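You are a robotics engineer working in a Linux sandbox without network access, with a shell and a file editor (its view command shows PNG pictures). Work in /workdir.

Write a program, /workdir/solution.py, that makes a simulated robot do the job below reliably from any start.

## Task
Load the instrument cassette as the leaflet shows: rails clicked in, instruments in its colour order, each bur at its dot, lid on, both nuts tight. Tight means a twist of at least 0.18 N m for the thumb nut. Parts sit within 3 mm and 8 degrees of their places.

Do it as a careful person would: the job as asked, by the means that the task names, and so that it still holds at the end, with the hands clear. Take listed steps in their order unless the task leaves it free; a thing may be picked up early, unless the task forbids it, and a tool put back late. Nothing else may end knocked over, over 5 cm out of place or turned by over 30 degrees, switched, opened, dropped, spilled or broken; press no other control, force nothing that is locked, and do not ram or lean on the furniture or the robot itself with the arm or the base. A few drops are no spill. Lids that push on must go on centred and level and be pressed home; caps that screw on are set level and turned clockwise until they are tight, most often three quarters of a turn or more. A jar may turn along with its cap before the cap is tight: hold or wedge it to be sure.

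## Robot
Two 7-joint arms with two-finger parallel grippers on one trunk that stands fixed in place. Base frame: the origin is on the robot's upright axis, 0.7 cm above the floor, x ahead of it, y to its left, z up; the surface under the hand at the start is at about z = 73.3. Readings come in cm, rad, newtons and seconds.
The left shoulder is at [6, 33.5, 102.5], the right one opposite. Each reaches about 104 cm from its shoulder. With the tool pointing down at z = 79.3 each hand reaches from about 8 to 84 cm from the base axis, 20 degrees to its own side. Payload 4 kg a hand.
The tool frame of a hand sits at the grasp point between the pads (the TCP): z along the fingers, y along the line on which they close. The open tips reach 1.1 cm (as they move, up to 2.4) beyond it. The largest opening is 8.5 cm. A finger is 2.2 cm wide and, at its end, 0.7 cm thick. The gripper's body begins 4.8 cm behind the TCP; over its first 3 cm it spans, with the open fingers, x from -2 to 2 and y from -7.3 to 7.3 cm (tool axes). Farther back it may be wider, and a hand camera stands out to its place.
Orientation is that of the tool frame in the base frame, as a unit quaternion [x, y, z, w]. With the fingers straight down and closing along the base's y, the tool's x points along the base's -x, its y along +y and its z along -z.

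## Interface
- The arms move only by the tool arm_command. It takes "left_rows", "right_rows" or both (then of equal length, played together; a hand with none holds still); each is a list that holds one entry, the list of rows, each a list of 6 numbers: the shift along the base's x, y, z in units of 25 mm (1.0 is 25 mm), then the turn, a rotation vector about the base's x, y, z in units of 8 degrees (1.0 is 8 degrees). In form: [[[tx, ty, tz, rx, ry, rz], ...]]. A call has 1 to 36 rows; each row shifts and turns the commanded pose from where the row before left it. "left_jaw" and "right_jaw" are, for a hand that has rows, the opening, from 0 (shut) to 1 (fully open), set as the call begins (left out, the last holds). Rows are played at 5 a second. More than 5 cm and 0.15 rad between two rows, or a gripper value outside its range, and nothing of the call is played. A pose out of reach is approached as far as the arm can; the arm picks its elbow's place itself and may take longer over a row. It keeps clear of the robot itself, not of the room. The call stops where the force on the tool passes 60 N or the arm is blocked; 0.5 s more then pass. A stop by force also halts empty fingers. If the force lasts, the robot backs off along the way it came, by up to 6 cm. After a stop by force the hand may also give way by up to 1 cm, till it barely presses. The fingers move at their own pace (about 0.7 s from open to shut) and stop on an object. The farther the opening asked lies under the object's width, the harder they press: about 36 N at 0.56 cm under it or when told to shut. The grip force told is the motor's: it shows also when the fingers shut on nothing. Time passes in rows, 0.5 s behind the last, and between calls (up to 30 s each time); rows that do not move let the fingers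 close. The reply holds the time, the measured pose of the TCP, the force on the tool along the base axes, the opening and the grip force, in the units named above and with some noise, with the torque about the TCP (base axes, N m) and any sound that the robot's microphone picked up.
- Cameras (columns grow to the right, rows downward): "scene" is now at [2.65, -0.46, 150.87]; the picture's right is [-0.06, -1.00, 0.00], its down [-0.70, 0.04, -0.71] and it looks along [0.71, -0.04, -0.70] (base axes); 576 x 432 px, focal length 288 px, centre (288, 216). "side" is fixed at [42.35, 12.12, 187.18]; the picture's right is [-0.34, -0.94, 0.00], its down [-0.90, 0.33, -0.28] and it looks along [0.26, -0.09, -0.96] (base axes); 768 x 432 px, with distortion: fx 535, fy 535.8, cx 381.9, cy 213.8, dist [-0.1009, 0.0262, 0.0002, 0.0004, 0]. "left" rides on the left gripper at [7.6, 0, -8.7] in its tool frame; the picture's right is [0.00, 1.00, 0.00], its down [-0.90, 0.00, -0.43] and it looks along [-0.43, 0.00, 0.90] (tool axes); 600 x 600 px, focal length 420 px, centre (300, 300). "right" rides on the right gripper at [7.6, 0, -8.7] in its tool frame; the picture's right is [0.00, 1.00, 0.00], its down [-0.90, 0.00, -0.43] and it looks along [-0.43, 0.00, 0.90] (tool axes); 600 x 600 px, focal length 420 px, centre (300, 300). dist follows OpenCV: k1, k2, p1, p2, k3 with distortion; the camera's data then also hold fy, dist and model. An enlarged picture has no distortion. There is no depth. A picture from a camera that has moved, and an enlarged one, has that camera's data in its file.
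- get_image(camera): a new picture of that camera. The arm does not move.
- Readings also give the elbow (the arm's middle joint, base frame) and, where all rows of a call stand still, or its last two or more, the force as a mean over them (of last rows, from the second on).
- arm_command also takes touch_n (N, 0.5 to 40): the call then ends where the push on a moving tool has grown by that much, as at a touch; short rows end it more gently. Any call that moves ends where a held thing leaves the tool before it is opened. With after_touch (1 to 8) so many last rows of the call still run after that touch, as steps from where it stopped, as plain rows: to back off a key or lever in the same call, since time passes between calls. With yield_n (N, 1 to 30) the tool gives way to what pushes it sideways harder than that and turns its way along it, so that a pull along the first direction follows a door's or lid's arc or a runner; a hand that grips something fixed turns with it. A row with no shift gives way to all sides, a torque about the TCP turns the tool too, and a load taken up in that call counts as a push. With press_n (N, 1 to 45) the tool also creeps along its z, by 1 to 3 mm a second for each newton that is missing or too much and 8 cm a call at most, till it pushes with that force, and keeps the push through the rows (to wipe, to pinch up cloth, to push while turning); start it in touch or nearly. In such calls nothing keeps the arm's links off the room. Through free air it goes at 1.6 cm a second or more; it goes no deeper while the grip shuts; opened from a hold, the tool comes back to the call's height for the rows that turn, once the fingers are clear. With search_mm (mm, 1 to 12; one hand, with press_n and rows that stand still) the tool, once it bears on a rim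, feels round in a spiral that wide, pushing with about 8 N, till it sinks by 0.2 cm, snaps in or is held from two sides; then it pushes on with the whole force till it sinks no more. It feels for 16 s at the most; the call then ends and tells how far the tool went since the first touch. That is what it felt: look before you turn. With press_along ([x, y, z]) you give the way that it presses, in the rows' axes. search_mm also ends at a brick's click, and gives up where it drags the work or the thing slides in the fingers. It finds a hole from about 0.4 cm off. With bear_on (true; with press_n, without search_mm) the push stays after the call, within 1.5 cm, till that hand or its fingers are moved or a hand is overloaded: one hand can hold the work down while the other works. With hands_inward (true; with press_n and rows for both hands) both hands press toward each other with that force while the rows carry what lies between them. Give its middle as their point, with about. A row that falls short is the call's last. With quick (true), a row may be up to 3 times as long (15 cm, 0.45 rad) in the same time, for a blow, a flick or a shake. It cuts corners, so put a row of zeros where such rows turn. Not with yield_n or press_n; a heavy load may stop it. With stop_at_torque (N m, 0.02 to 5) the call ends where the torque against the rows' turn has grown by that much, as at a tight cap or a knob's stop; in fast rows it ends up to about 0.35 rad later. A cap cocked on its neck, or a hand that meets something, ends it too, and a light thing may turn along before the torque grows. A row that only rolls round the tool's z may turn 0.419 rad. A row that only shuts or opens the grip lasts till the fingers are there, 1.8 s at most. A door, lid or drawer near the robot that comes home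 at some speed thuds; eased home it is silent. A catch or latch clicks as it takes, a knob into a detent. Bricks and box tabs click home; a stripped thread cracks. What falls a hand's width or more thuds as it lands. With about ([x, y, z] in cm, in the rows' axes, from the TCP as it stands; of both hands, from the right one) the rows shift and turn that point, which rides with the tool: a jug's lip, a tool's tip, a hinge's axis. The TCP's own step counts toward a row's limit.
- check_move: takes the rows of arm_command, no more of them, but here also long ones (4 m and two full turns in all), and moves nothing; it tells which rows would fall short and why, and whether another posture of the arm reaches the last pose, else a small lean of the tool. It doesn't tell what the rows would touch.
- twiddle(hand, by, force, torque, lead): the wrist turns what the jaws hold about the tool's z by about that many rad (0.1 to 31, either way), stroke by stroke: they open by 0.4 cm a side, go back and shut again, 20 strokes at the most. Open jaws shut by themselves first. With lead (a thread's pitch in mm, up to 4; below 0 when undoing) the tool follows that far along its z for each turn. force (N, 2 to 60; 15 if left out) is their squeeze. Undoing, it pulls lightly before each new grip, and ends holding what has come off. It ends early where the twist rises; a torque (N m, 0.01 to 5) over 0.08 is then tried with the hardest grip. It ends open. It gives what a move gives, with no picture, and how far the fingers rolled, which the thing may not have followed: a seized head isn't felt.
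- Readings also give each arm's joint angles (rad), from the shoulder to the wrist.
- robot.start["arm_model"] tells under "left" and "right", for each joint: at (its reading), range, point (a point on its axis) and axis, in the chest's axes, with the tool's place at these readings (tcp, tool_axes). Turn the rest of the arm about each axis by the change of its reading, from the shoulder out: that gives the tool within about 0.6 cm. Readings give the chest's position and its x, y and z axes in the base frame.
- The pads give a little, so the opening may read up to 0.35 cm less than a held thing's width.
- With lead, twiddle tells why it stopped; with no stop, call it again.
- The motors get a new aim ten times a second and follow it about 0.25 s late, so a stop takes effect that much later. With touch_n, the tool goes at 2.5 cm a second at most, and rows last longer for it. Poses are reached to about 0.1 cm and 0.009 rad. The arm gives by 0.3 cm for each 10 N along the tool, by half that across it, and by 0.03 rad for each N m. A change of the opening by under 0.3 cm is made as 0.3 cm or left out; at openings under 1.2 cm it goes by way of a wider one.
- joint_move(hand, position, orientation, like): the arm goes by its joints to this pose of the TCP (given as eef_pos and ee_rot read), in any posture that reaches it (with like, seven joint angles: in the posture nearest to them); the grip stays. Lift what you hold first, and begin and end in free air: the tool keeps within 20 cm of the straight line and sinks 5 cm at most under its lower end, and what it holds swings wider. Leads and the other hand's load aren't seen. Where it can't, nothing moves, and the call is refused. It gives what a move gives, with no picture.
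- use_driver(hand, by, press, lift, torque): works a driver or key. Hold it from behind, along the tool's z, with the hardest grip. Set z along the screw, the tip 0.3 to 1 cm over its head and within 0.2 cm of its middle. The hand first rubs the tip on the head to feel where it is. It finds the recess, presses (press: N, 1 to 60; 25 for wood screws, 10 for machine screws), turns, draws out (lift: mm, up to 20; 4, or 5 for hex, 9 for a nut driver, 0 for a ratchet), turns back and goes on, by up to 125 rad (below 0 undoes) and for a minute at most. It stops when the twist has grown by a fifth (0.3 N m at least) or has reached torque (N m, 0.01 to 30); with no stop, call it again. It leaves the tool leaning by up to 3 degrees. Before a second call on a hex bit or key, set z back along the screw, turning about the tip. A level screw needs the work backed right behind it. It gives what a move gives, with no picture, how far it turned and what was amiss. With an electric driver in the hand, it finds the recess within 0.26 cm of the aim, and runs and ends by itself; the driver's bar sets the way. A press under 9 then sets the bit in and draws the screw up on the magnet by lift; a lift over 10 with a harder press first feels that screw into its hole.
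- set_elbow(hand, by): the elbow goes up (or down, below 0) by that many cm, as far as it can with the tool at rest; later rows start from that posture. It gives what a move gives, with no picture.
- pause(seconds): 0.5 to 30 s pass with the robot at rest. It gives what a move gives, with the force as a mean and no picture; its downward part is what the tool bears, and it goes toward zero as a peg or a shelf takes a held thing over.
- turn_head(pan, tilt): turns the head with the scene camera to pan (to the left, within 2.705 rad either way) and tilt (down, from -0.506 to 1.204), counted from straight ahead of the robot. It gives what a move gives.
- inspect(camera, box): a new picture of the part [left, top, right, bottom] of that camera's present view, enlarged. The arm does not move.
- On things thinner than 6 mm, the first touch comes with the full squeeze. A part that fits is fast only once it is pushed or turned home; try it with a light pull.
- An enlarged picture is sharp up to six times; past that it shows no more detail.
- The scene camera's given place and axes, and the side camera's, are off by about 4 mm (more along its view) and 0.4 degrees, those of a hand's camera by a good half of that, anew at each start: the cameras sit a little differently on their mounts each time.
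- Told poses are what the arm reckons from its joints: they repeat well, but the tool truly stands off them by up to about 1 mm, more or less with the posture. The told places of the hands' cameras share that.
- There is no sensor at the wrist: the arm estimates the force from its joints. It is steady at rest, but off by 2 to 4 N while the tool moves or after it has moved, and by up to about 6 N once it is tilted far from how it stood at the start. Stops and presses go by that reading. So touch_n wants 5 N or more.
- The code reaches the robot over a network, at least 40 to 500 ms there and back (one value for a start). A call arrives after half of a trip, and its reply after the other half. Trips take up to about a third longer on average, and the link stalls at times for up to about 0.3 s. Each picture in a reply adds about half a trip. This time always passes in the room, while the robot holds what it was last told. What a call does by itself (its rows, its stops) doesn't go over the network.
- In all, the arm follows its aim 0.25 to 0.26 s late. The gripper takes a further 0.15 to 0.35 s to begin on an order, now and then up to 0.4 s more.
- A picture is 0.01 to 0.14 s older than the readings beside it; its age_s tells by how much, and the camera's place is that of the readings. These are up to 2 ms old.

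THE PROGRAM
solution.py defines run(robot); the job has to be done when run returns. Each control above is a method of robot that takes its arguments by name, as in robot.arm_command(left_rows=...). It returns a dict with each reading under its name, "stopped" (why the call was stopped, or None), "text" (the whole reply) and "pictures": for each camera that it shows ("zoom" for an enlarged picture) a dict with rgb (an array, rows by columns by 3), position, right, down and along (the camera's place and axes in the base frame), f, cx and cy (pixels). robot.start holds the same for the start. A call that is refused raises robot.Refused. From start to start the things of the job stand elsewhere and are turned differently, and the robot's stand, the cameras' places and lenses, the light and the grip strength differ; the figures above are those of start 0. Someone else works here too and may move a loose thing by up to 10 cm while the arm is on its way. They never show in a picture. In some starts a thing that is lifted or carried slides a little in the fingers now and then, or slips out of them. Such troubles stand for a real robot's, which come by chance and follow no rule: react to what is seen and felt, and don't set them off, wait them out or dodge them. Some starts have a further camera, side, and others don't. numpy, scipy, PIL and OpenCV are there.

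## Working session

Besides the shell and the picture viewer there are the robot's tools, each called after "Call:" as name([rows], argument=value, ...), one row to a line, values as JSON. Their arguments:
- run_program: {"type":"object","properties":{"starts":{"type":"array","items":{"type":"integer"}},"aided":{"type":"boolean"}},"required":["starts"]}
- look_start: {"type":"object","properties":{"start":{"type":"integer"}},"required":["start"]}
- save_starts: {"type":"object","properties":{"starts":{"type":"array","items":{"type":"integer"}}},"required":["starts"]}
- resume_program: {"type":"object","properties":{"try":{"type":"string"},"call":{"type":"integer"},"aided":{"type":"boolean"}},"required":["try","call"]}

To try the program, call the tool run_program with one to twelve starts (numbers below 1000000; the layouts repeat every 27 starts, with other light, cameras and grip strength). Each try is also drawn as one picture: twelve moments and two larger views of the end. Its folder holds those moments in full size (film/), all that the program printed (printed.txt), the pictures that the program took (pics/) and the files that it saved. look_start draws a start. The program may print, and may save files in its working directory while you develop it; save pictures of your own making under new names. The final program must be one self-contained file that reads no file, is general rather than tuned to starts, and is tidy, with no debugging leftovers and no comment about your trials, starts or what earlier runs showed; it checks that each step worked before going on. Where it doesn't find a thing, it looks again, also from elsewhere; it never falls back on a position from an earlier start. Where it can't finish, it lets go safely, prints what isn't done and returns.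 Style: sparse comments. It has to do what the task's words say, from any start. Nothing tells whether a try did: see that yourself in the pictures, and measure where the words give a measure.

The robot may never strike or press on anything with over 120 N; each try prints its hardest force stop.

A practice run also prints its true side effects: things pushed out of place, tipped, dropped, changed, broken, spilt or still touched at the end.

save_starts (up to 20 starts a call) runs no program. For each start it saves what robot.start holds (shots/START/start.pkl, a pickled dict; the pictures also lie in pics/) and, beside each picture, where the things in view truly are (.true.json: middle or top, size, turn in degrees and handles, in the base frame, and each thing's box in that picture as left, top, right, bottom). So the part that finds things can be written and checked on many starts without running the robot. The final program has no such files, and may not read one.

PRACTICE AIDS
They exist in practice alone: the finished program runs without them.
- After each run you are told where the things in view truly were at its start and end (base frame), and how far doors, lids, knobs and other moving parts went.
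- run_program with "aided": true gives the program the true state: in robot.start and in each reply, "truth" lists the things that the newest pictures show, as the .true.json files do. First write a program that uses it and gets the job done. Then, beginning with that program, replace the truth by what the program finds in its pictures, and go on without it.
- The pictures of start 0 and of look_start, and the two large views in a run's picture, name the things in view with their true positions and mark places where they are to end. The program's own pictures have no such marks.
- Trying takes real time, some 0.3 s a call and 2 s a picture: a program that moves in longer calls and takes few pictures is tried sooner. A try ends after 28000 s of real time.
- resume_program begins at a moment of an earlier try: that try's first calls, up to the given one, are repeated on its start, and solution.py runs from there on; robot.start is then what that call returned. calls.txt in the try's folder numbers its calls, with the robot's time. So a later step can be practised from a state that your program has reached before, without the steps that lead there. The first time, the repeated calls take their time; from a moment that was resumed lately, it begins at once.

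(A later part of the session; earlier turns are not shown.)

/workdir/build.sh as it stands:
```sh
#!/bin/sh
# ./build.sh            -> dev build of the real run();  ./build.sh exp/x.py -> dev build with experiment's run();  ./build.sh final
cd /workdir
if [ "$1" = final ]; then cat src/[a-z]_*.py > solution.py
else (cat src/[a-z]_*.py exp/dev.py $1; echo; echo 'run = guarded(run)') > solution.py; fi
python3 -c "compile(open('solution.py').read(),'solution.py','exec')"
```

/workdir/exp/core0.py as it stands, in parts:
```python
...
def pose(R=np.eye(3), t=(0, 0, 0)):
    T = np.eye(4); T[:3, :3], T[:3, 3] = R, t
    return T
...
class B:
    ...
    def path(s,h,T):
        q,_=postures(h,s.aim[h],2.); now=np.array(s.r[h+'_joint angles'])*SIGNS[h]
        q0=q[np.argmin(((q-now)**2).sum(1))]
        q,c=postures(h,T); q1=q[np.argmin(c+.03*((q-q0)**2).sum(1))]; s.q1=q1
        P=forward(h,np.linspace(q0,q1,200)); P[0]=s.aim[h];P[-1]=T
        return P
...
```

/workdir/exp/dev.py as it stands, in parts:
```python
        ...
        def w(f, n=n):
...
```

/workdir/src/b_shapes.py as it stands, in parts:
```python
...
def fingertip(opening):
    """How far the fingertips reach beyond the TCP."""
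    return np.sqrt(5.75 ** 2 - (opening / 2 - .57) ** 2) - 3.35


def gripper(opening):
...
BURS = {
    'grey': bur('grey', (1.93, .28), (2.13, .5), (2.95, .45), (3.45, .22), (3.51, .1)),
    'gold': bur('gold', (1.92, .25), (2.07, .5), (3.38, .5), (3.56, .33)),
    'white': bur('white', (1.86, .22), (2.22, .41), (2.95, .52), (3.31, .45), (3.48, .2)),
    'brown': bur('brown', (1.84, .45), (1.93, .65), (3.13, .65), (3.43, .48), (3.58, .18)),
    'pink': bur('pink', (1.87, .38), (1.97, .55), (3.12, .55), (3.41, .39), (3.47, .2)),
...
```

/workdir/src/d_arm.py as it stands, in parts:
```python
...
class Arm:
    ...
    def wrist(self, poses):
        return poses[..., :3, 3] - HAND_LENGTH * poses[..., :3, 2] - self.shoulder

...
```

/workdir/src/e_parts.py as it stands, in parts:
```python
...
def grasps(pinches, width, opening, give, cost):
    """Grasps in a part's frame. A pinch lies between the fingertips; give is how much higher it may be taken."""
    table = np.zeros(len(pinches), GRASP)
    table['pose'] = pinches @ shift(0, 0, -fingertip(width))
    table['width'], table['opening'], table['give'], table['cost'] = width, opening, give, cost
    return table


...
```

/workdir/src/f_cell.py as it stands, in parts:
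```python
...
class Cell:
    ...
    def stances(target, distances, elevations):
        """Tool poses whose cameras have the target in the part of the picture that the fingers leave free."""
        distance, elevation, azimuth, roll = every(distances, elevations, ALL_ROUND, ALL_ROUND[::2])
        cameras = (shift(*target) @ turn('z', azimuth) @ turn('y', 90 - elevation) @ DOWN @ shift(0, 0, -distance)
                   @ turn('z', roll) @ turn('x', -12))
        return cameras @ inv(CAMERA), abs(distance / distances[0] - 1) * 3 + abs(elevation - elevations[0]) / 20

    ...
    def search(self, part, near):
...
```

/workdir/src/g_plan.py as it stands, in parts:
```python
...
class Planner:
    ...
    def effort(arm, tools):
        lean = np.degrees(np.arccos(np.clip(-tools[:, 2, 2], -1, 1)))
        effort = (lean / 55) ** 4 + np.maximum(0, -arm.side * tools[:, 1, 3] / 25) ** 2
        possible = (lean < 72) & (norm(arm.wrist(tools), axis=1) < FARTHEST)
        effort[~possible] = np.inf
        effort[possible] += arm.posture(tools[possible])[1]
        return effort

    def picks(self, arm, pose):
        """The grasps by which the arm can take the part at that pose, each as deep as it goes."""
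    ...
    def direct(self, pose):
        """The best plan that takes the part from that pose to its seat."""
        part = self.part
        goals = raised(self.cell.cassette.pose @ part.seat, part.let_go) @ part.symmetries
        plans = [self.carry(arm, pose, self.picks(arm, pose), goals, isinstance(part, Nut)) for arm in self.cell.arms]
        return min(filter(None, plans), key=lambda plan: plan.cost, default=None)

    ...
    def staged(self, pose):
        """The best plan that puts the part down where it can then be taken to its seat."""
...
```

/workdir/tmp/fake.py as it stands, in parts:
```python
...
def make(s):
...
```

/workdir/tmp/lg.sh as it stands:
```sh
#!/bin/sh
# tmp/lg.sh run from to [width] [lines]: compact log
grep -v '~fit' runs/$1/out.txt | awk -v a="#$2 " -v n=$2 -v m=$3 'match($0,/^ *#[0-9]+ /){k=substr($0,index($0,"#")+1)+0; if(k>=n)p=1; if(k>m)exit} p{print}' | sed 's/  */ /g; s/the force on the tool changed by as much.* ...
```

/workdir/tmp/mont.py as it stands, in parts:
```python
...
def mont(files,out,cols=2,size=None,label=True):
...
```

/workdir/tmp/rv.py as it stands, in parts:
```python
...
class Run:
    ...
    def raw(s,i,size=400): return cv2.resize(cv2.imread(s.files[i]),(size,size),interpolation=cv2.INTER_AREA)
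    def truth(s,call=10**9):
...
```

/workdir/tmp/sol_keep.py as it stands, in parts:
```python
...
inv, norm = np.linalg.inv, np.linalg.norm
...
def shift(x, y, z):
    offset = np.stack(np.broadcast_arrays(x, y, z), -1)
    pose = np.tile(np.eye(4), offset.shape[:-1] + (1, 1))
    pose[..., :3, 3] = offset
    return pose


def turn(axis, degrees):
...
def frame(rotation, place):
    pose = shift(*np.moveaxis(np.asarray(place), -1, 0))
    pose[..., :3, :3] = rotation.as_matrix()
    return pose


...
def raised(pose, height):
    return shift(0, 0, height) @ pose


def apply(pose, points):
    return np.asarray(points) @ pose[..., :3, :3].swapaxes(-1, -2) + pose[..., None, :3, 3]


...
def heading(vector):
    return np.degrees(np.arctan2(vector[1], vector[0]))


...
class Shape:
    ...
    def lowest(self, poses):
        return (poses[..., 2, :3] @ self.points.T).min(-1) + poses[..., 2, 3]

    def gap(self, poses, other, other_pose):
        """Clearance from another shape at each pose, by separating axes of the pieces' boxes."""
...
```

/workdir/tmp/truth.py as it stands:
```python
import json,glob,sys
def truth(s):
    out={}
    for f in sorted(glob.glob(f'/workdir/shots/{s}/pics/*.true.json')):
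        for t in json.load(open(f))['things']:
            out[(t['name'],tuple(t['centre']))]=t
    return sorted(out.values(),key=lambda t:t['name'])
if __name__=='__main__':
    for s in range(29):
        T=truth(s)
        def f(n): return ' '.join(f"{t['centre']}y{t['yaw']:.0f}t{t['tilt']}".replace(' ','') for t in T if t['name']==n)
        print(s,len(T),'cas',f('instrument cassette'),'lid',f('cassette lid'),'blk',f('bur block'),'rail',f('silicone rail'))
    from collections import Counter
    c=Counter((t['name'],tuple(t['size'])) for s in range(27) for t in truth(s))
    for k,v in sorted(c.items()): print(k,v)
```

```bash
cd /workdir; cat > tmp/w1.py <<'E'
exec(open('tmp/rv.py').read())
R=Run('016_start13')
for c in (344,346,353,355,362,364,366,376,378,381,390,392,400,420,470):
    t=R.truth(c).get('ceramic bur'); 
    print(c,t and {k:t[0][k] for k in ('centre','yaw','tilt') if k in t[0]})
print([ (k,v[0]['centre'],v[0].get('yaw')) for k,v in R.truth(346).items() if 'board' in k or 'tray' in k or 'stand' in k or 'rack' in k])
idx={l[0]:i for i,l in enumerate(R.calls)}
ims=[R.raw(idx[c],380) for c in (344,346,353,355,362,366,376,381)]
mont(ims,'tmp/o.png',4)
E
python3 tmp/w1.py; tmp/lg.sh 016_start13 385 430 190 200 | grep -v offset | grep 'stroke \[\|Plan\|Setb\|roll' | head -20
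```

```text
344 {'centre': [85.5, -36.3, 75.1], 'yaw': 15.0, 'tilt': 83}
346 {'centre': [85.5, -36.3, 75.1], 'yaw': 15.0, 'tilt': 83}
353 {'centre': [86.2, -36.4, 75.1], 'yaw': 172.0, 'tilt': 83}
355 {'centre': [86.2, -36.4, 75.1], 'yaw': 172.0, 'tilt': 83}
362 {'centre': [85.2, -36.5, 75.1], 'yaw': 5.0, 'tilt': 83}
364 {'centre': [85.2, -36.5, 75.1], 'yaw': 5.0, 'tilt': 83}
366 {'centre': [85.2, -36.5, 75.1], 'yaw': 5.0, 'tilt': 83}
376 {'centre': [85.7, -37.6, 75.1], 'yaw': 10.0, 'tilt': 83}
378 {'centre': [85.7, -37.6, 75.1], 'yaw': 10.0, 'tilt': 83}
381 {'centre': [85.7, -37.6, 75.1], 'yaw': 10.0, 'tilt': 83}
390 {'centre': [86.1, -38.3, 75.1], 'yaw': 126.0, 'tilt': 83}
392 {'centre': [86.1, -38.3, 75.1], 'yaw': 126.0, 'tilt': 83}
400 {'centre': [85.2, -38.2, 75.1], 'yaw': -13.0, 'tilt': 83}
420 {'centre': [85.3, -38.4, 75.1], 'yaw': -4.0, 'tilt': 83}
470 {'centre': [86.3, -38.7, 75.1], 'yaw': 33.0, 'tilt': 83}
[]
 < stroke [right,<85.93 -37.36 78.18 |-160.0 0.0 -106.7>,<84.01 -36.79 78.18 |-160.0 0.0 -106.7>] 1.2s
 > roll right
 < stroke [right,<84.29 -37.05 77.91 |-160.0 0.0 -101.8>,<86.25 -37.46 77.91 |-160.0 0.0 -101.8>] 1.0s
 > roll right
 < stroke [right,<85.98 -37.40 78.21 |-160.0 0.0 -99.8>,<84.01 -37.06 78.21 |-160.0 0.0 -99.8>] 1.4s
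 > roll right
 < stroke [right,<84.18 -37.46 77.91 |-160.0 0.0 -91.5>,<86.18 -37.51 77.91 |-160.0 0.0 -91.5>] 1.1s
 > roll right
 < stroke [right,<85.89 -37.59 78.18 |-160.0 0.0 -93.8>,<83.89 -37.45 78.18 |-160.0 0.0 -93.8>] 1.2s
 > roll right
```

View /workdir/tmp/o.png

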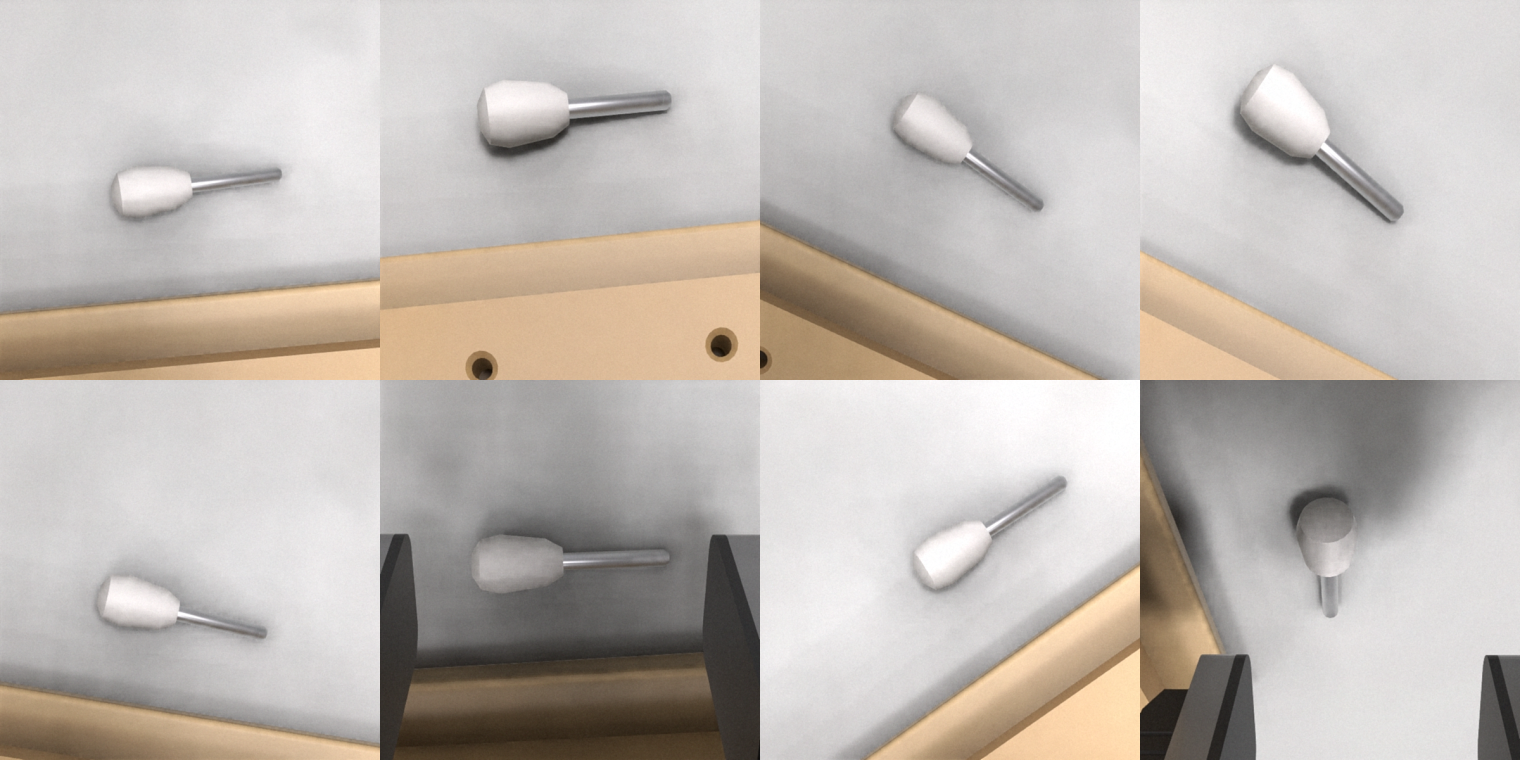

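```bash
cd /workdir; cat > tmp/g1.py <<'E'
import re,glob,sys
exec(open('tmp/rv.py').read())
def P(s):
    a,b=s.split('|'); return frame(Rotation.from_euler('xyz',list(map(float,b.split())),degrees=True),list(map(float,a.split())))
rows=[]
for d in sorted(glob.glob('runs/01[4-9]_start*')+glob.glob('runs/02*_start*')):
    if not os.path.exists(d+'/out.txt') or d[5:8]<sys.argv[1]: continue
    L=[l for l in open(d+'/out.txt') if '~fit' not in l]
    table=None
    for i,l in enumerate(L):
        m=re.search(r'grid\d+ V\d+ <\S+ \S+ (\S+) ',l)
        if m and 72<float(m[1])<75.5 and (table is None or i<150): table=float(m[1])
        m=re.search(r'Plan\((\w+) c(\S+) w(\S+) g<(.*?)> t<(.*?)>',l)
        if m: plan=m
        m=re.search(r'> take (\w+) bur$',l.rstrip())
        if m:
            res='ok'; F=None
            for k in L[i+1:i+12]:
                if 'touch_n=8' in k and F is None: F=re.search(r'F \[(.*?)\]',k)[1].split()[2]; z=float(re.search(r'\[(.*?)\]',k)[1].split()[2])
                if '!! Setback' in k: res=k.split('Setback')[1][:45].strip(); break
                if '> measure' in k or '< load' in k: break
            g,t=P(plan[4]),P(plan[5]); w=float(plan[3]); pose=t@inv(g)
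            if pose[2,2]>.8: continue
            sh=BURS[m[1]]; head=sh.pieces[0][1]; r=sh.halves[0,0]
            if w>3: c=np.array([[0,0,0.],[0,0,3.5]])
            elif w<.5: c=np.c_[np.zeros((18,2)),np.linspace(.1,1.8,18)]
            else:
                zz=head[head[:,0]>r-.065,2]; c=np.c_[np.zeros((9,2)),np.linspace(zz.min(),zz.max(),9)]
            q=apply(inv(g),c); x=abs(q[:,0])-1.1+.3; zz=q[:,2]-fingertip(w)+.3
            bite=.3-(np.hypot(np.maximum(x,0),np.maximum(zz,0))+np.minimum(np.maximum(x,zz),0))
            bite=bite.min() if w>3 else bite.max()
            rows.append((w if w>3 or w<.5 else 1,round(bite,2),d[5:],m[1],'tiltY %.0f'%np.degrees(np.arcsin(abs(t[2,1]))),'leanX %.0f'%np.degrees(np.arcsin(abs(t[2,0]))),'burtilt %.0f'%np.degrees(np.arccos(pose[2,2])),'low %.2f'%(sh.lowest(pose)-table),'F',F,res))
for r in sorted(rows): print(*r)
E
python3 tmp/g1.py 015 | sed 's/the fingers //; s/_start/_/; s/STOP.*hand): the//' | cut -c1-110
```

```text
0.3 0.06 015_17 gold tiltY 0 leanX 7 burtilt 103 low -0.18 F 4.3 did not close on the gold bur
0.3 0.06 015_17 gold tiltY 0 leanX 8 burtilt 102 low -0.16 F 6.5 met something on the way to the
0.3 0.06 016_7 gold tiltY 0 leanX 20 burtilt 90 low 0.05 F 1.2 ok
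0.3 0.08 015_19 pink tiltY 15 leanX 8 burtilt 90 low -0.11 F 1.6 ok
0.3 0.11 015_19 grey tiltY 15 leanX 11 burtilt 93 low 0.69 F 2.8 ok
0.3 0.11 015_20 pink tiltY 0 leanX 8 burtilt 90 low 0.82 F 2.3 did not close on the pink bur
0.3 0.11 015_3 pink tiltY 0 leanX 9 burtilt 90 low 0.62 F -0.8 met something on the way to the
0.3 0.11 015_6 white tiltY 0 leanX 1 burtilt 83 low 0.83 F -0.1 ok
0.3 0.11 015_9 gold tiltY 0 leanX 7 burtilt 89 low 0.64 F 1.4 ok
0.3 0.12 016_11 white tiltY 0 leanX 2 burtilt 84 low -0.05 F 2.7 ok
0.3 0.12 016_13 pink tiltY 15 leanX 8 burtilt 90 low 0.82 F 3.3 ok
0.3 0.12 016_17 brown tiltY 15 leanX 9 burtilt 91 low -0.08 F 1.4 stopped in row 8 (right hand): the held thin
0.3 0.12 016_2 black tiltY 0 leanX 8 burtilt 90 low 0.85 F 1.6 ok
0.3 0.12 016_7 brown tiltY 0 leanX 7 burtilt 89 low 0.86 F 1.3 ok
0.3 0.15 015_20 gold tiltY 0 leanX 0 burtilt 90 low 0.11 F 0.3 ok
0.3 0.15 015_6 pink tiltY 0 leanX 2 burtilt 88 low -0.05 F 2. ok
0.3 0.15 016_17 brown tiltY 15 leanX 2 burtilt 88 low -0.08 F 2.9 ok
0.3 0.15 016_2 brown tiltY 0 leanX 1 burtilt 91 low 0.85 F 7.4 did not close on the brown bur
0.3 0.15 016_8 grey tiltY 0 leanX 4 burtilt 94 low 0.79 F 5.4 did not close on the grey bur
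1 -0.01 015_13 white tiltY 15 leanX 26 burtilt 81 low 0.02 F 2.9 did not close on the white bur
1 0.03 015_16 white tiltY 0 leanX 39 burtilt 85 low 0.51 F 5.9 ok
1 0.04 016_13 white tiltY 15 leanX 27 burtilt 82 low 0.03 F 3.5 did not close on the white bur
1 0.08 016_11 grey tiltY 15 leanX 36 burtilt 92 low 0.74 F 3.7 ok
1 0.09 015_13 black tiltY 0 leanX 36 burtilt 90 low -0.05 F 1.7 ok
1 0.1 016_17 gold tiltY 15 leanX 16 burtilt 101 low -0.09 F 5. ok
1 0.12 015_17 gold tiltY 15 leanX 7 burtilt 102 low -0.16 F 3.8 ok
1 0.13 015_13 white tiltY 15 leanX 9 burtilt 79 low -0.04 F 1.9 did not close on the white bur
1 0.13 015_20 white tiltY 0 leanX 38 burtilt 84 low 0.81 F 4.2 ok
1 0.13 015_3 pink tiltY 0 leanX 36 burtilt 90 low 0.73 F 0.6 ok
1 0.14 015_19 white tiltY 0 leanX 38 burtilt 84 low -0.10 F 3.3 ok
1 0.15 016_5 black tiltY 0 leanX 36 burtilt 90 low 0.75 F 2.7 did not close on the black bur
1 0.16 016_2 white tiltY 15 leanX 24 burtilt 80 low 0.85 F 4.5 ok
1 0.17 016_7 brown tiltY 0 leanX 49 burtilt 89 low 0.85 F 2.6 did not close on the brown bur
1 0.19 015_16 pink tiltY 0 leanX 54 burtilt 100 low -0.18 F 2.6 ok
1 0.19 015_3 grey tiltY 0 leanX 9 burtilt 101 low -0.19 F 0.6 ok
1 0.19 015_9 pink tiltY 0 leanX 44 burtilt 90 low 0.56 F 5. ok
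1 0.2 015_1 white tiltY 0 leanX 36 burtilt 82 low -0.04 F 4.4 ok
1 0.2 015_13 white tiltY 0 leanX 37 burtilt 83 low -0.03 F 4.1 ok
1 0.2 015_17 white tiltY 0 leanX 38 burtilt 84 low 0.69 F 4.3 ok
1 0.2 015_3 white tiltY 0 leanX 14 burtilt 84 low 0.61 F 0.4 ok
1 0.2 015_6 white tiltY 0 leanX 39 burtilt 85 low 0.05 F 5.4 ok
1 0.22 015_20 gold tiltY 0 leanX 36 burtilt 90 low -0.00 F 1.2 ok
1 0.22 016_10 black tiltY 0 leanX 35 burtilt 89 low 0.76 F 2.8 ok
1 0.23 015_1 grey tiltY 0 leanX 40 burtilt 94 low -0.06 F 4. ok
1 0.23 015_9 black tiltY 0 leanX 36 burtilt 90 low -0.25 F 4.5 ok
1 0.23 015_9 grey tiltY 0 leanX 34 burtilt 92 low 0.55 F 3.3 ok
1 0.23 015_9 grey tiltY 0 leanX 39 burtilt 93 low -0.22 F 0.9 ok
1 0.23 016_2 white tiltY 0 leanX 14 burtilt 84 low 0.84 F 2.2 did not close on the white bur
1 0.24 015_16 black tiltY 0 leanX 34 burtilt 88 low -0.15 F 3.4 ok
1 0.24 016_11 grey tiltY 0 leanX 24 burtilt 94 low 0.75 F 1.1 met something on the way to the
1 0.25 015_16 grey tiltY 0 leanX 25 burtilt 93 low -0.16 F 4.2 ok
1 0.25 016_11 grey tiltY 0 leanX 17 burtilt 93 low 0.75 F 0.8 did not close on the grey bur
1 0.25 016_11 white tiltY 0 leanX 28 burtilt 82 low -0.05 F 2.7 stopped in row 26 (right hand): the held thi
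1 0.26 015_1 grey tiltY 0 leanX 22 burtilt 92 low 0.83 F 4.8 ok
1 0.26 015_6 gold tiltY 0 leanX 37 burtilt 91 low 0.04 F 3.7 ok
1 0.26 016_11 white tiltY 0 leanX 35 burtilt 81 low -0.06 F 2.4 did not close on the white bur
1 0.26 016_5 white tiltY 0 leanX 38 burtilt 84 low -0.06 F 4.6 ok
1 0.27 015_13 gold tiltY 0 leanX 36 burtilt 90 low -0.06 F 2.2 ok
1 0.27 015_13 pink tiltY 0 leanX 36 burtilt 90 low -0.12 F 0.3 ok
1 0.27 015_16 gold tiltY 0 leanX 36 burtilt 90 low 0.64 F 3.3 ok
1 0.27 015_17 gold tiltY 0 leanX 35 burtilt 89 low -0.16 F 1.4 ok
1 0.27 015_19 black tiltY 0 leanX 20 burtilt 90 low 0.66 F 2.7 ok
1 0.27 015_19 gold tiltY 0 leanX 36 burtilt 90 low 0.69 F 0.1 ok
1 0.27 015_19 white tiltY 0 leanX 23 burtilt 87 low 0.66 F 2.1 ok
1 0.27 015_20 pink tiltY 0 leanX 44 burtilt 90 low 0.79 F 2.1 ok
1 0.27 015_3 gold tiltY 0 leanX 44 burtilt 90 low 1.85 F -0.8 ok
1 0.27 015_6 grey tiltY 0 leanX 47 burtilt 93 low 0.92 F 2.1 ok
1 0.27 015_9 white tiltY 0 leanX 18 burtilt 88 low 0.58 F 1.9 ok
1 0.27 016_0 grey tiltY 0 leanX 47 burtilt 93 low 0.08 F 4.1 ok
1 0.27 016_13 grey tiltY 0 leanX 47 burtilt 93 low 0.02 F 6.8 ok
1 0.27 016_2 grey tiltY 0 leanX 47 burtilt 93 low 0.04 F 5.9 ok
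1 0.27 016_4 grey tiltY 0 leanX 47 burtilt 93 low -0.02 F 4.9 ok
1 0.28 015_13 white tiltY 0 leanX 51 burtilt 83 low -0.07 F 1.7 ok
1 0.29 015_16 grey tiltY 0 leanX 37 burtilt 91 low -0.11 F 3.2 ok
1 0.29 015_17 black tiltY 0 leanX 36 burtilt 90 low 0.65 F 4.2 ok
1 0.29 015_19 black tiltY 0 leanX 37 burtilt 91 low -0.12 F 7.4 ok
1 0.29 015_19 grey tiltY 0 leanX 38 burtilt 92 low -0.10 F 4.1 ok
1 0.29 015_3 grey tiltY 0 leanX 39 burtilt 93 low 0.04 F 1.9 ok
1 0.29 015_6 brown tiltY 0 leanX 26 burtilt 88 low 0.86 F 5.3 ok
1 0.29 016_0 white tiltY 0 leanX 29 burtilt 82 low 0.89 F 5. ok
1 0.29 016_10 white tiltY 0 leanX 30 burtilt 84 low -0.05 F 6.4 ok
1 0.29 016_11 white tiltY 0 leanX 28 burtilt 82 low -0.06 F 3. ok
1 0.29 016_17 white tiltY 0 leanX 27 burtilt 81 low 0.72 F 4.2 ok
1 0.3 016_10 white tiltY 0 leanX 6 burtilt 84 low 0.76 F 6.2 met something on the way to the
1 0.3 016_4 gold tiltY 0 leanX 36 burtilt 89 low -0.01 F 3.4 ok
1 0.31 015_20 brown tiltY 0 leanX 35 burtilt 89 low -0.01 F 1. ok
1 0.31 015_6 brown tiltY 0 leanX 36 burtilt 90 low -0.04 F 2.1 ok
1 0.31 015_6 pink tiltY 0 leanX 36 burtilt 90 low 0.01 F None the pink bur is no longer where it was
1 0.31 015_9 gold tiltY 0 leanX 37 burtilt 91 low -0.17 F 6.3 ok
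1 0.32 015_17 pink tiltY 0 leanX 35 burtilt 89 low -0.14 F 3. ok
1 0.32 015_9 black tiltY 0 leanX 21 burtilt 91 low 0.63 F 3.7 ok
1 0.32 016_0 black tiltY 0 leanX 36 burtilt 90 low 0.88 F 7. ok
1 0.32 016_10 white tiltY 0 leanX 6 burtilt 84 low 0.75 F 2.6 ok
1 0.32 016_17 black tiltY 0 leanX 37 burtilt 91 low 0.71 F 2. ok
1 0.32 016_2 black tiltY 0 leanX 35 burtilt 89 low 0.04 F 6.3 ok
1 0.32 016_2 black tiltY 0 leanX 36 burtilt 90 low 0.04 F 8.1 stopped in row 6 (right hand): the held thin
1 0.32 016_5 black tiltY 0 leanX 35 burtilt 89 low 0.74 F 2. met something on the way to the
1 0.32 016_8 black tiltY 0 leanX 36 burtilt 90 low -0.01 F 6.3 ok
1 0.34 016_11 black tiltY 0 leanX 46 burtilt 92 low 0.74 F 5. ok
1 0.34 016_13 black tiltY 0 leanX 44 burtilt 90 low 0.02 F 3.4 ok
1 0.34 016_17 grey tiltY 0 leanX 48 burtilt 94 low -0.08 F 2.6 ok
1 0.34 016_5 black tiltY 0 leanX 44 burtilt 90 low 0.74 F 5.6 ok
1 0.34 016_5 grey tiltY 0 leanX 48 burtilt 94 low -0.05 F 4.4 ok
1 0.34 016_8 grey tiltY 0 leanX 47 burtilt 93 low -0.00 F 5.4 ok
1 0.35 015_16 brown tiltY 0 leanX 42 burtilt 88 low -0.14 F 3.1 ok
1 0.35 015_19 pink tiltY 0 leanX 37 burtilt 91 low -0.07 F 4.2 ok
1 0.35 015_3 black tiltY 0 leanX 43 burtilt 89 low 0.82 F -1. ok
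1 0.35 015_6 pink tiltY 0 leanX 34 burtilt 88 low 0.03 F 5.7 ok
1 0.35 015_6 pink tiltY 0 leanX 36 burtilt 90 low 0.07 F 6.7 ok
1 0.35 016_0 gold tiltY 0 leanX 35 burtilt 89 low 0.08 F 5.7 ok
1 0.35 016_10 gold tiltY 0 leanX 36 burtilt 90 low -0.05 F 6.1 ok
1 0.35 016_11 gold tiltY 0 leanX 36 burtilt 90 low 0.74 F 4.5 ok
1 0.35 016_13 gold tiltY 0 leanX 35 burtilt 89 low 0.02 F 6.1 ok
1 0.35 016_17 gold tiltY 0 leanX 36 burtilt 90 low -0.08 F 2.2 ok
1 0.35 016_2 gold tiltY 0 leanX 37 burtilt 90 low 0.04 F 8.8 ok
1 0.35 016_5 grey tiltY 0 leanX 4 burtilt 94 low 0.74 F 5.1 ok
1 0.35 016_7 gold tiltY 0 leanX 38 burtilt 92 low 0.04 F 5.2 ok
1 0.35 016_8 gold tiltY 0 leanX 36 burtilt 90 low 0.80 F 0.8 ok
1 0.36 016_0 gold tiltY 0 leanX 22 burtilt 88 low 0.09 F None the gold bur is no longer where it was
1 0.36 016_10 pink tiltY 15 leanX 33 burtilt 88 low 1.87 F -1. ok
1 0.36 016_13 pink tiltY 0 leanX 37 burtilt 91 low 0.01 F 7.1 ok
1 0.36 016_17 pink tiltY 0 leanX 37 burtilt 91 low -0.09 F 6.1 ok
1 0.36 016_5 pink tiltY 0 leanX 37 burtilt 91 low 0.74 F 4.8 ok
1 0.36 016_7 pink tiltY 0 leanX 36 burtilt 90 low 0.05 F 7.7 ok
1 0.36 016_8 pink tiltY 0 leanX 37 burtilt 91 low -0.01 F 9.6 ok
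1 0.37 015_1 white tiltY 0 leanX 8 burtilt 82 low -0.02 F 3.9 ok
1 0.37 015_19 brown tiltY 0 leanX 36 burtilt 90 low 1.85 F 0.6 ok
1 0.37 015_6 brown tiltY 0 leanX 35 burtilt 89 low -0.02 F 3.8 ok
1 0.37 015_6 pink tiltY 0 leanX 44 burtilt 90 low 0.08 F 6.2 ok
1 0.38 016_4 white tiltY 0 leanX 14 burtilt 84 low 0.79 F 2.8 ok
1 0.38 016_5 white tiltY 0 leanX 28 burtilt 82 low -0.06 F 2.9 ok
1 0.4 016_13 brown tiltY 0 leanX 35 burtilt 91 low 0.82 F 1.5 ok
1 0.41 015_13 pink tiltY 0 leanX 20 burtilt 90 low 0.78 F 3.4 ok
1 0.41 015_6 pink tiltY 0 leanX 8 burtilt 102 low -0.04 F 1.2 ok
1 0.42 015_13 brown tiltY 0 leanX 34 burtilt 88 low -0.06 F 2.6 ok
1 0.42 015_3 brown tiltY 0 leanX 36 burtilt 90 low 0.03 F 0.5 ok
1 0.42 015_9 brown tiltY 0 leanX 34 burtilt 88 low -0.20 F 3.1 ok
1 0.43 016_13 grey tiltY 0 leanX 2 burtilt 92 low 0.83 F 4. ok
1 0.45 016_13 brown tiltY 0 leanX 37 burtilt 91 low 0.02 F 6. ok
1 0.45 016_17 brown tiltY 0 leanX 38 burtilt 92 low -0.09 F 6.9 ok
1 0.45 016_2 brown tiltY 0 leanX 34 burtilt 88 low 0.04 F 6. ok
1 0.45 016_4 brown tiltY 0 leanX 34 burtilt 88 low -0.01 F 4.6 ok
1 0.45 016_5 brown tiltY 0 leanX 35 burtilt 89 low -0.06 F 6. ok
1 0.45 016_7 brown tiltY 0 leanX 36 burtilt 90 low 0.05 F 4.5 ok
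1 0.45 016_8 brown tiltY 0 leanX 37 burtilt 91 low -0.01 F 5.9 ok
1 0.48 015_13 brown tiltY 0 leanX 20 burtilt 90 low 0.74 F 3.3 ok
1 0.48 015_20 brown tiltY 0 leanX 11 burtilt 99 low 0.14 F 2.1 ok
1 0.5 016_0 gold tiltY 0 leanX 1 burtilt 89 low 0.08 F 6.3 ok
1 0.5 016_0 grey tiltY 0 leanX 3 burtilt 93 low 0.89 F 6.4 ok
1 0.65 016_13 brown tiltY 0 leanX 0 burtilt 90 low 0.82 F 1.8 met something on the way to the
1 0.65 016_13 brown tiltY 0 leanX 1 burtilt 89 low 0.82 F 1.5 met something on the way to the
1 0.65 016_4 brown tiltY 0 leanX 1 burtilt 89 low 0.79 F 3.8 ok
1 0.65 016_4 brown tiltY 0 leanX 2 burtilt 88 low 0.78 F 2.7 met something on the way to the
1 0.65 016_5 brown tiltY 0 leanX 1 burtilt 91 low 0.74 F 3.2 ok
3.5 0.11 015_16 gold tiltY 2 leanX 15 burtilt 88 low -0.23 F 1.3 stopped in row 13 (right hand): the held thi
3.5 0.18 016_13 white tiltY 4 leanX 15 burtilt 86 low 0.02 F 3.8 did not close on the white bur
3.5 0.24 015_13 gold tiltY 1 leanX 45 burtilt 89 low 0.75 F 1.6 ok
3.5 0.24 015_3 brown tiltY 1 leanX 45 burtilt 91 low 0.74 F -4.1 ok
3.5 0.26 015_17 pink tiltY 0 leanX 30 burtilt 90 low -0.15 F 2.5 ok
3.5 0.26 016_13 gold tiltY 1 leanX 15 burtilt 89 low 0.83 F 4.1 ok
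3.5 0.26 016_2 grey tiltY 3 leanX 15 burtilt 93 low 0.04 F 3.6 ok
3.5 0.33 015_17 grey tiltY 4 leanX 0 burtilt 94 low 0.66 F 1.6 stopped in row 32 (right hand): the held thi
3.5 0.33 015_6 gold tiltY 2 leanX 15 burtilt 88 low 0.04 F 1.5 ok
3.5 0.33 016_4 grey tiltY 3 leanX 0 burtilt 93 low 0.64 F 4.2 ok
3.5 0.33 016_7 pink tiltY 1 leanX 30 burtilt 91 low 0.06 F 4.8 ok
3.5 0.4 015_17 grey tiltY 3 leanX 0 burtilt 93 low 0.64 F 0.6 met something on the way to the
3.5 0.4 015_6 pink tiltY 1 leanX 0 burtilt 89 low -0.04 F 2.6 ok
3.5 0.4 016_10 gold tiltY 1 leanX 15 burtilt 89 low -0.04 F 4.3 ok
3.5 0.4 016_17 grey tiltY 3 leanX 0 burtilt 93 low 0.71 F 1.9 met something on the way to the
3.5 0.4 016_17 grey tiltY 4 leanX 0 burtilt 94 low 0.72 F 3.5 ok
3.5 0.4 016_2 brown tiltY 1 leanX 0 burtilt 89 low 0.84 F 1.5 ok
3.5 0.4 016_2 gold tiltY 2 leanX 0 burtilt 92 low 0.84 F 2.5 ok
3.5 0.4 016_8 grey tiltY 3 leanX 0 burtilt 93 low 0.79 F 1.7 ok
3.5 0.4 016_8 pink tiltY 1 leanX 0 burtilt 89 low 0.63 F 3.6 ok
```

```bash
cd /workdir; cat tmp/fake.py; cat tmp/f2.py; cat src/a_geometry.py | sed -n 60,132p
```

```text
# smoke test of planning with truth poses
import os,sys,pickle,time;os.chdir('/workdir/tmp');sys.path.insert(0,'.')
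from truth import truth
exec(open('../solution.py').read())
def make(s):
    class R: start=pickle.load(open(f'../shots/{s}/start.pkl','rb'))
    c=Cell(R);T={}
    for t in truth(s): T.setdefault(t['name'],[]).append(t)
    def P(t,dy=90): return shift(*t['centre'][:2],t['foot_top_z'][0])@turn('z',t['yaw']+dy)
    c.cassette.pose=P(T['instrument cassette'][0]);z=c.table=c.cassette.pose[2,3]
    c.lid.pose=P(T['cassette lid'][0]);c.lid.pose[2,3]=z+.8;c.boards[0].pose=c.lid.pose@shift(-5.3,0,-.8)
    c.boards[1].pose=P(T['blunt probe'][0])@shift(3,-3.5,0);c.boards[1].pose[2,3]=z
    c.leaflet.pose=shift(*c.cassette.pose[:3,3]+(23,3,0))@turn('y',30)
    for p,x in zip(c.instruments,(0,-4,8,-8,4)): p.pose=c.boards[1].pose@shift(x-3,3.5,2)@turn('z',90)
    for p,x in zip(c.nuts,(-11.2,-16.2)): p.pose=c.lid.pose@shift(x,-9.9,0)
    for p,t in zip(c.rails,T['silicone rail']): p.pose=shift(*t['centre'])@turn('z',t['yaw']+90)@turn('x',90*(t['tilt']>40))@shift(0,0,-.9)
    t=T['bur block'][0];c.block.pose=shift(*t['centre'])@turn('z',t['yaw']+180)@shift(0,0,-.75)
    for p,n in zip(c.burs,('tapered','diamond','ceramic','coarse sanding','fine sanding','polishing')):
        t=T[n+' bur'][0];p.pose=shift(*t['centre'])@turn('z',np.random.uniform(0,360))@turn('y',t['tilt'])@shift(0,0,-1.75)
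    for p in c.instruments: p.seat=shift(-1.69+NOTCH_PITCH*(2-['orange','purple','green','yellow','red'].index(p.colour)),0,FLOOR+1.15)@turn('z',90)
    for p,x in zip(c.burs,BLOCK_HOLES): p.seat=c.block.seat@shift(x,0,.3)
    return c
if __name__=='__main__':
  for s in range(27):
    c=make(s);out=[];t0=time.time()
    for p in c.parts:
        pl=Planner(c,p);d=pl.direct(p.pose)
        if d: out.append(f'{d.arm.name[0]}{d.cost:.1f}')
        else:
            d=pl.staged(p.pose);out.append(f'S{d.cost:.0f}' if d else 'XX')
        p.pose=c.cassette.pose@p.seat
    print(s,*[f'{o:5}' for o in out],round(time.time()-t0))
__name__='x'
exec(open('/workdir/tmp/fake.py').read())
np.random.seed(1)
for s in range(27):
    c=make(s);out=[];t0=time.time()
    for p in c.parts:
        o=''
        if p in c.burs: p.pose=raised(p.pose,max(0,-p.shape.gap(p.pose[None],PLAIN_BOARD,c.boards[1].pose)[0]))
        for _ in range(6 if p in c.rails+c.burs else 0):
            pl=Planner(c,p);d=pl.best()
            if d is None:
                try: a,u,v=pl.stroke(); p.pose=shift(*(v-u)[:3,3]/2)@p.pose; o+='r'
                except Setback: o+='X'; break
            elif d.final: o+='.';break
            else: p.pose=raised(d.goal,-.05); o+='s' if d.grasp['width']<.4 else 'e' if d.grasp['width']>3 else 'p'
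        if o: out.append(o)
        p.pose=c.cassette.pose@p.seat
    print(s,*[f'{o:6}' for o in out],round(time.time()-t0))


def unit(vectors):
    return vectors / (norm(vectors, axis=-1, keepdims=True) + 1e-9)


def heading(vector):
    return np.degrees(np.arctan2(vector[1], vector[0]))


def levelled(pose):
    return shift(*pose[:3, 3]) @ turn('z', heading(pose[:3, 0]))


def apart(a, b):
    """Distance and angle between poses."""
    cosine = ((a[..., :3, :3] * b[..., :3, :3]).sum((-1, -2)) - 1) / 2
    return norm(a[..., :3, 3] - b[..., :3, 3], axis=-1), np.degrees(np.arccos(np.clip(cosine, -1, 1)))


def every(*choices):
    return [grid.ravel() for grid in np.meshgrid(*choices, indexing='ij')]


DOWN = turn('x', 180)


def box(x, y, z):
    """Corners of a box; each extent is a pair of bounds or half a width."""
    return np.array(list(itertools.product(*((-a, a) if np.isscalar(a) else a for a in (x, y, z)))), float)


def lathe(*profile, sides=24):
    """Points of a body of revolution about z, from pairs of height and radius."""
    angles = np.arange(sides) * 2 * np.pi / sides
    return np.array([(r * np.cos(a), r * np.sin(a), z) for z, r in profile for a in angles])


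class Shape:
    """A rigid body of convex pieces, each a colour and its corner points."""

    def __init__(self, *pieces):
        self.pieces = pieces
        self.points = np.vstack([points for _, points in pieces])
        low, high = (np.array([bound(points, 0) for _, points in pieces]) for bound in (np.min, np.max))
        self.centres, self.halves = (high + low) / 2, (high - low) / 2
        self.middle, self.radius = (high.max(0) + low.min(0)) / 2, norm(high.max(0) - low.min(0)) / 2

    def lowest(self, poses):
        return (poses[..., 2, :3] @ self.points.T).min(-1) + poses[..., 2, 3]

    def gap(self, poses, other, other_pose):
        """Clearance from another shape at each pose, by separating axes of the pieces' boxes."""
        gaps = norm(apply(poses, [self.middle])[:, 0] - apply(other_pose, [other.middle]), axis=1)
        gaps -= self.radius + other.radius
        near = gaps < 5
        u, v = np.broadcast_arrays(poses[near, :3, :3].swapaxes(1, 2), other_pose[:3, :3].T)
        axes = unit(np.concatenate([u, v, np.cross(u[:, :, None], v[:, None]).reshape(-1, 9, 3) + 1e-6], 1))
        spans = []
        for shape, pose in ((self, poses[near]), (other, other_pose)):
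            local = axes @ pose[..., :3, :3]
            spans.append(np.float32([local @ shape.centres.T + axes @ pose[..., :3, 3:], abs(local) @ shape.halves.T]))
        a, b = spans[0][..., None], spans[1][..., None, :]
        gaps[near] = (abs(a[0] - b[0]) - a[1] - b[1]).max(1).min((1, 2))
        return gaps

    def hides(self, pose, eyes, points):
        """Whether the pieces' boxes stand between the eyes and the points."""
        eyes, points = (apply(inv(pose), np.atleast_2d(a))[:, None] for a in (eyes, points))
        ray = points - eyes + 1e-9
        middle, half = (self.centres - eyes) / ray, self.halves / abs(ray)
        enter, leave = (middle - half).max(-1), (middle + half).min(-1)
        return ((enter < leave) & (enter > .05) & (enter < .995)).any(-1)
```

```bash
cd /workdir; ./build.sh final; cat > tmp/w2.py <<'E'
__name__='x'
exec(open('/workdir/tmp/fake.py').read())
np.set_printoptions(precision=2,suppress=True)
c=make(13); p=c.burs[2]
print(c.boards[1].pose[:3,3],heading(c.boards[1].pose[:3,0]),c.table,c.arms[1].shoulder,p.centre)
for x,yaw in ((85.5,96),(86.2,96),(86.2,60),(85.5,130)):
    p.pose=shift(x,-36.3,75.1)@turn('z',yaw)@turn('y',83)@shift(0,0,-1.75); p.pose=raised(p.pose,c.table-p.shape.lowest(p.pose))
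    pl=Planner(c,p); arm=c.arms[1]
    tools=p.pose@p.grasps['pose']; e=pl.effort(arm,tools); ok=np.isfinite(e)&(abs(tools[:,2,1])<.6)
    t=pl.picks(arm,p.pose)
    print(x,yaw,'reachable',ok.sum(),np.unique(p.grasps['width'][ok],return_counts=True),'picks',[(round(g['width'],1),round(g['cost'],1),(p.pose@g['pose'])[2,:3]) for g in t][:5])
    print(pl.direct(p.pose) is not None, pl.staged(p.pose) is not None)
    i=np.flatnonzero((p.grasps['width']>3)&(tools[:,2,2]<-.6)&(tools[:,0,2]>0))
    for k in i[::2]: print('  ',tools[k,:3,2],tools[k,:3,3],tools[k,2,0].round(2),e[k].round(2),norm(arm.wrist(tools[k])).round(1),[ (round(gripper(4.3).lowest(raised(tools[k],h))-c.table,2),round(min(gripper(4.3).gap(raised(tools[k:k+1],h+.13),*o)[0] for o in pl.obstacles),2)) for h in (0,.3)]) if x==85.5 and yaw==96 else None
E
python3 tmp/w2.py
```

```text
[ 69.05 -29.57  74.8 ] 6.000000000000001 74.8 [  6.   -32.99 102.45] [ 85.5  -36.29  75.1 ]
85.5 96 reachable 96 (array([0.3 , 1.04, 3.5 ]), array([16, 56, 24])) picks [(np.float64(1.0), np.float64(3.8), array([ 0.21, -0.26, -0.94])), (np.float64(1.0), np.float64(3.8), array([-0.21,  0.26, -0.94]))]
True True
   [ 0.69  0.16 -0.7 ] [ 84.19 -36.58  76.49] -0.7 0.74 57.5 [(np.float64(-0.96), np.float64(-0.77)), (np.float64(-0.66), np.float64(-0.73))]
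   [ 0.69  0.16 -0.7 ] [ 83.84 -36.57  76.14] -0.7 0.72 57.2 [(np.float64(-1.31), np.float64(-1.19)), (np.float64(-1.01), np.float64(-0.98))]
   [ 0.49  0.16 -0.86] [ 85.02 -36.56  77.03] -0.5 0.32 64.5 [(np.float64(-0.53), np.float64(0.53)), (np.float64(-0.23), np.float64(0.83))]
   [ 0.25  0.14 -0.96] [ 85.04 -36.55  76.97] -0.26 1.66 72.0 [(np.float64(-0.55), np.float64(0.91)), (np.float64(-0.25), np.float64(0.99))]
   [ 0.25  0.14 -0.96] [ 84.56 -36.59  76.84] -0.26 1.48 71.5 [(np.float64(-0.67), np.float64(0.41)), (np.float64(-0.37), np.float64(0.49))]
   [ 0.69  0.16 -0.7 ] [ 83.84 -36.57  76.14] 0.7 0.72 57.2 [(np.float64(-1.31), np.float64(-1.19)), (np.float64(-1.01), np.float64(-0.98))]
   [ 0.49  0.16 -0.86] [ 84.58 -36.58  76.79] 0.5 0.13 64.1 [(np.float64(-0.78), np.float64(0.23)), (np.float64(-0.48), np.float64(0.38))]
   [ 0.49  0.16 -0.86] [ 85.02 -36.56  77.03] 0.5 0.13 64.5 [(np.float64(-0.53), np.float64(0.53)), (np.float64(-0.23), np.float64(0.83))]
   [ 0.25  0.14 -0.96] [ 84.56 -36.59  76.84] 0.26 0.25 71.5 [(np.float64(-0.67), np.float64(0.41)), (np.float64(-0.37), np.float64(0.49))]
86.2 96 reachable 90 (array([0.3 , 1.04, 3.5 ]), array([14, 54, 22])) picks [(np.float64(1.0), np.float64(4.0), array([ 0.21, -0.26, -0.94])), (np.float64(1.0), np.float64(4.0), array([-0.21,  0.26, -0.94]))]
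True True
86.2 60 reachable 94 (array([0.3 , 1.04, 3.5 ]), array([14, 56, 24])) picks [(np.float64(1.0), np.float64(2.8), array([ 0.78,  0.  , -0.63])), (np.float64(1.0), np.float64(3.4), array([-0.78, -0.  , -0.63])), (np.float64(1.0), np.float64(3.8), array([ 0.78,  0.  , -0.63])), (np.float64(1.0), np.float64(4.4), array([-0.78, -0.  , -0.63]))]
False True
85.5 130 reachable 108 (array([0.3 , 1.04, 3.5 ]), array([10, 80, 18])) picks [(np.float64(1.0), np.float64(2.2), array([-0.36,  0.  , -0.93])), (np.float64(1.0), np.float64(2.8), array([-0.48,  0.  , -0.87])), (np.float64(1.0), np.float64(4.1), array([-0.6,  0. , -0.8])), (np.float64(1.0), np.float64(2.2), array([ 0.36, -0.  , -0.93])), (np.float64(1.0), np.float64(2.8), array([ 0.48, -0.  , -0.87]))]
True True
```

```bash
cd /workdir; ls exp; tmp/lg.sh 016_start8 785 800 200 40; grep -n '~fit' runs/016_start8/out.txt | awk -F: -v a=$(grep -n '#796 ' runs/016_start8/out.txt | cut -d: -f1) '$1>a' | head -2; tmp/lg.sh 016_start8 845 875 200 100 | grep 'Plan\|Setb\|take'
```

```text
base0.py
base1.py
core0.py
dev.py
dev0.py
drag.py
e1.py
full.py
lid.py
tq.py
 #785 1271s l rows=2 [56.55 2.98 82.2 ] F [ 0.3 -0.8 -1.4] w 2.56 36.7
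 < twist 0.24 64.5s
 #786 1272s l rows=3 jaw=0.42 [56.55 2.98 82.19] F [ 0.1 -0.9 -2.3] w 3.65 0.1
 #787 1274s l rows=4 [56.5 2.98 84.62] F [ 0. 2.4 -2.5] w 3.65 0.1
 > check left nut left
 grid880 V316 <53.46 -8.71 76.59 |-0.0 -0.0 -15.0> d<0.02 0.01 0.05 |-0.0 -0.0 -0.0>
 grid881 V318 <53.45 -8.73 76.04 |-0.1 0.0 -14.9> d<-0.00 -0.02 -0.55 |-0.1 0.0 0.1>
 > offset left nut
 < offset [0.07,0.03,0.09] 0.0s
 < check 0.03 2.4s
 < secure True 396.9s
 < load True 505.3s
 > load right nut
 > examine right nut
 #792 1276s l rows=7 jaw=1.00 [49.2 18.53 89.2 ] F [ 0.2 0.3 -1.2] w 8.48 0.1
 > offset right nut
 < offset [33.77,-1.42,0.99] 0.0s
 #794 1278s l rows=6 [60.19 17.85 89.16] F [-0.3 1.3 -0.7] w 8.48 0.1
 > offset right nut
 < offset [33.91,5.53,177.46] 0.0s
 < examine True 5.1s
 > offset right nut
 < offset [33.97,-1.32,0.45] 0.0s
 > best
 < best Plan(right c0.3 w2.5 g<-0.00 0.00 5.36 |180.0 0.0 0.0> t<50.71 13.55 80.92 |180.0 0.4 -76.8> to<50.32 -20.40 82.65 |180.0 0.0 15.0>) 0.1s
 > post_watcher right right nut
 #796 1283s l rows=16 jaw=1.00 [ 36.06 -11. 91.79] F [1.3 2.1 0.3] w 8.48 0.0
 > take right nut
 #797 1290s r rows=31 jaw=0.42 [50.75 13.54 83.39] F [-2. 0.4 1. ] w 3.6 0.0
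 !! Setback the right nut is no longer where it was
 #799 1292s r rows=8 jaw=1.00 [54.82 -3.54 94.69] F [-2. -0.7 -0.6] w 8.51 0.0
 grid896 V323 <53.51 -8.75 78.95 |0.1 -0.2 -14.9> d<0.06 -0.03 4.05 |0.1 -0.2 0.1>
 grid897 V323 <53.52 -8.75 74.35 |0.0 -0.2 -14.9> d<0.07 -0.02 -0.55 |0.0 -0.2 0.1>
 > load right nut
 > examine right nut
2094:       ~fit895 blue [V322] [<50.71 13.79 75.57 |0.0 0.4 -76.8>,0.35]
2106:       ~fit898 blue [V324] [<50.60 13.45 75.71 |-1.0 -0.1 -94.2>,0.77]
 !! Setback the right nut is no longer where it was
 < best Plan(left c0.7 w2.5 g<0.00 0.00 5.36 |180.0 0.0 0.0> t<50.63 13.38 80.98 |-180.0 2.9 -117.7> to<50.38 -20.42 82.11 |180.0 0.0 -60.0>) 0.1s
 > take right nut
```

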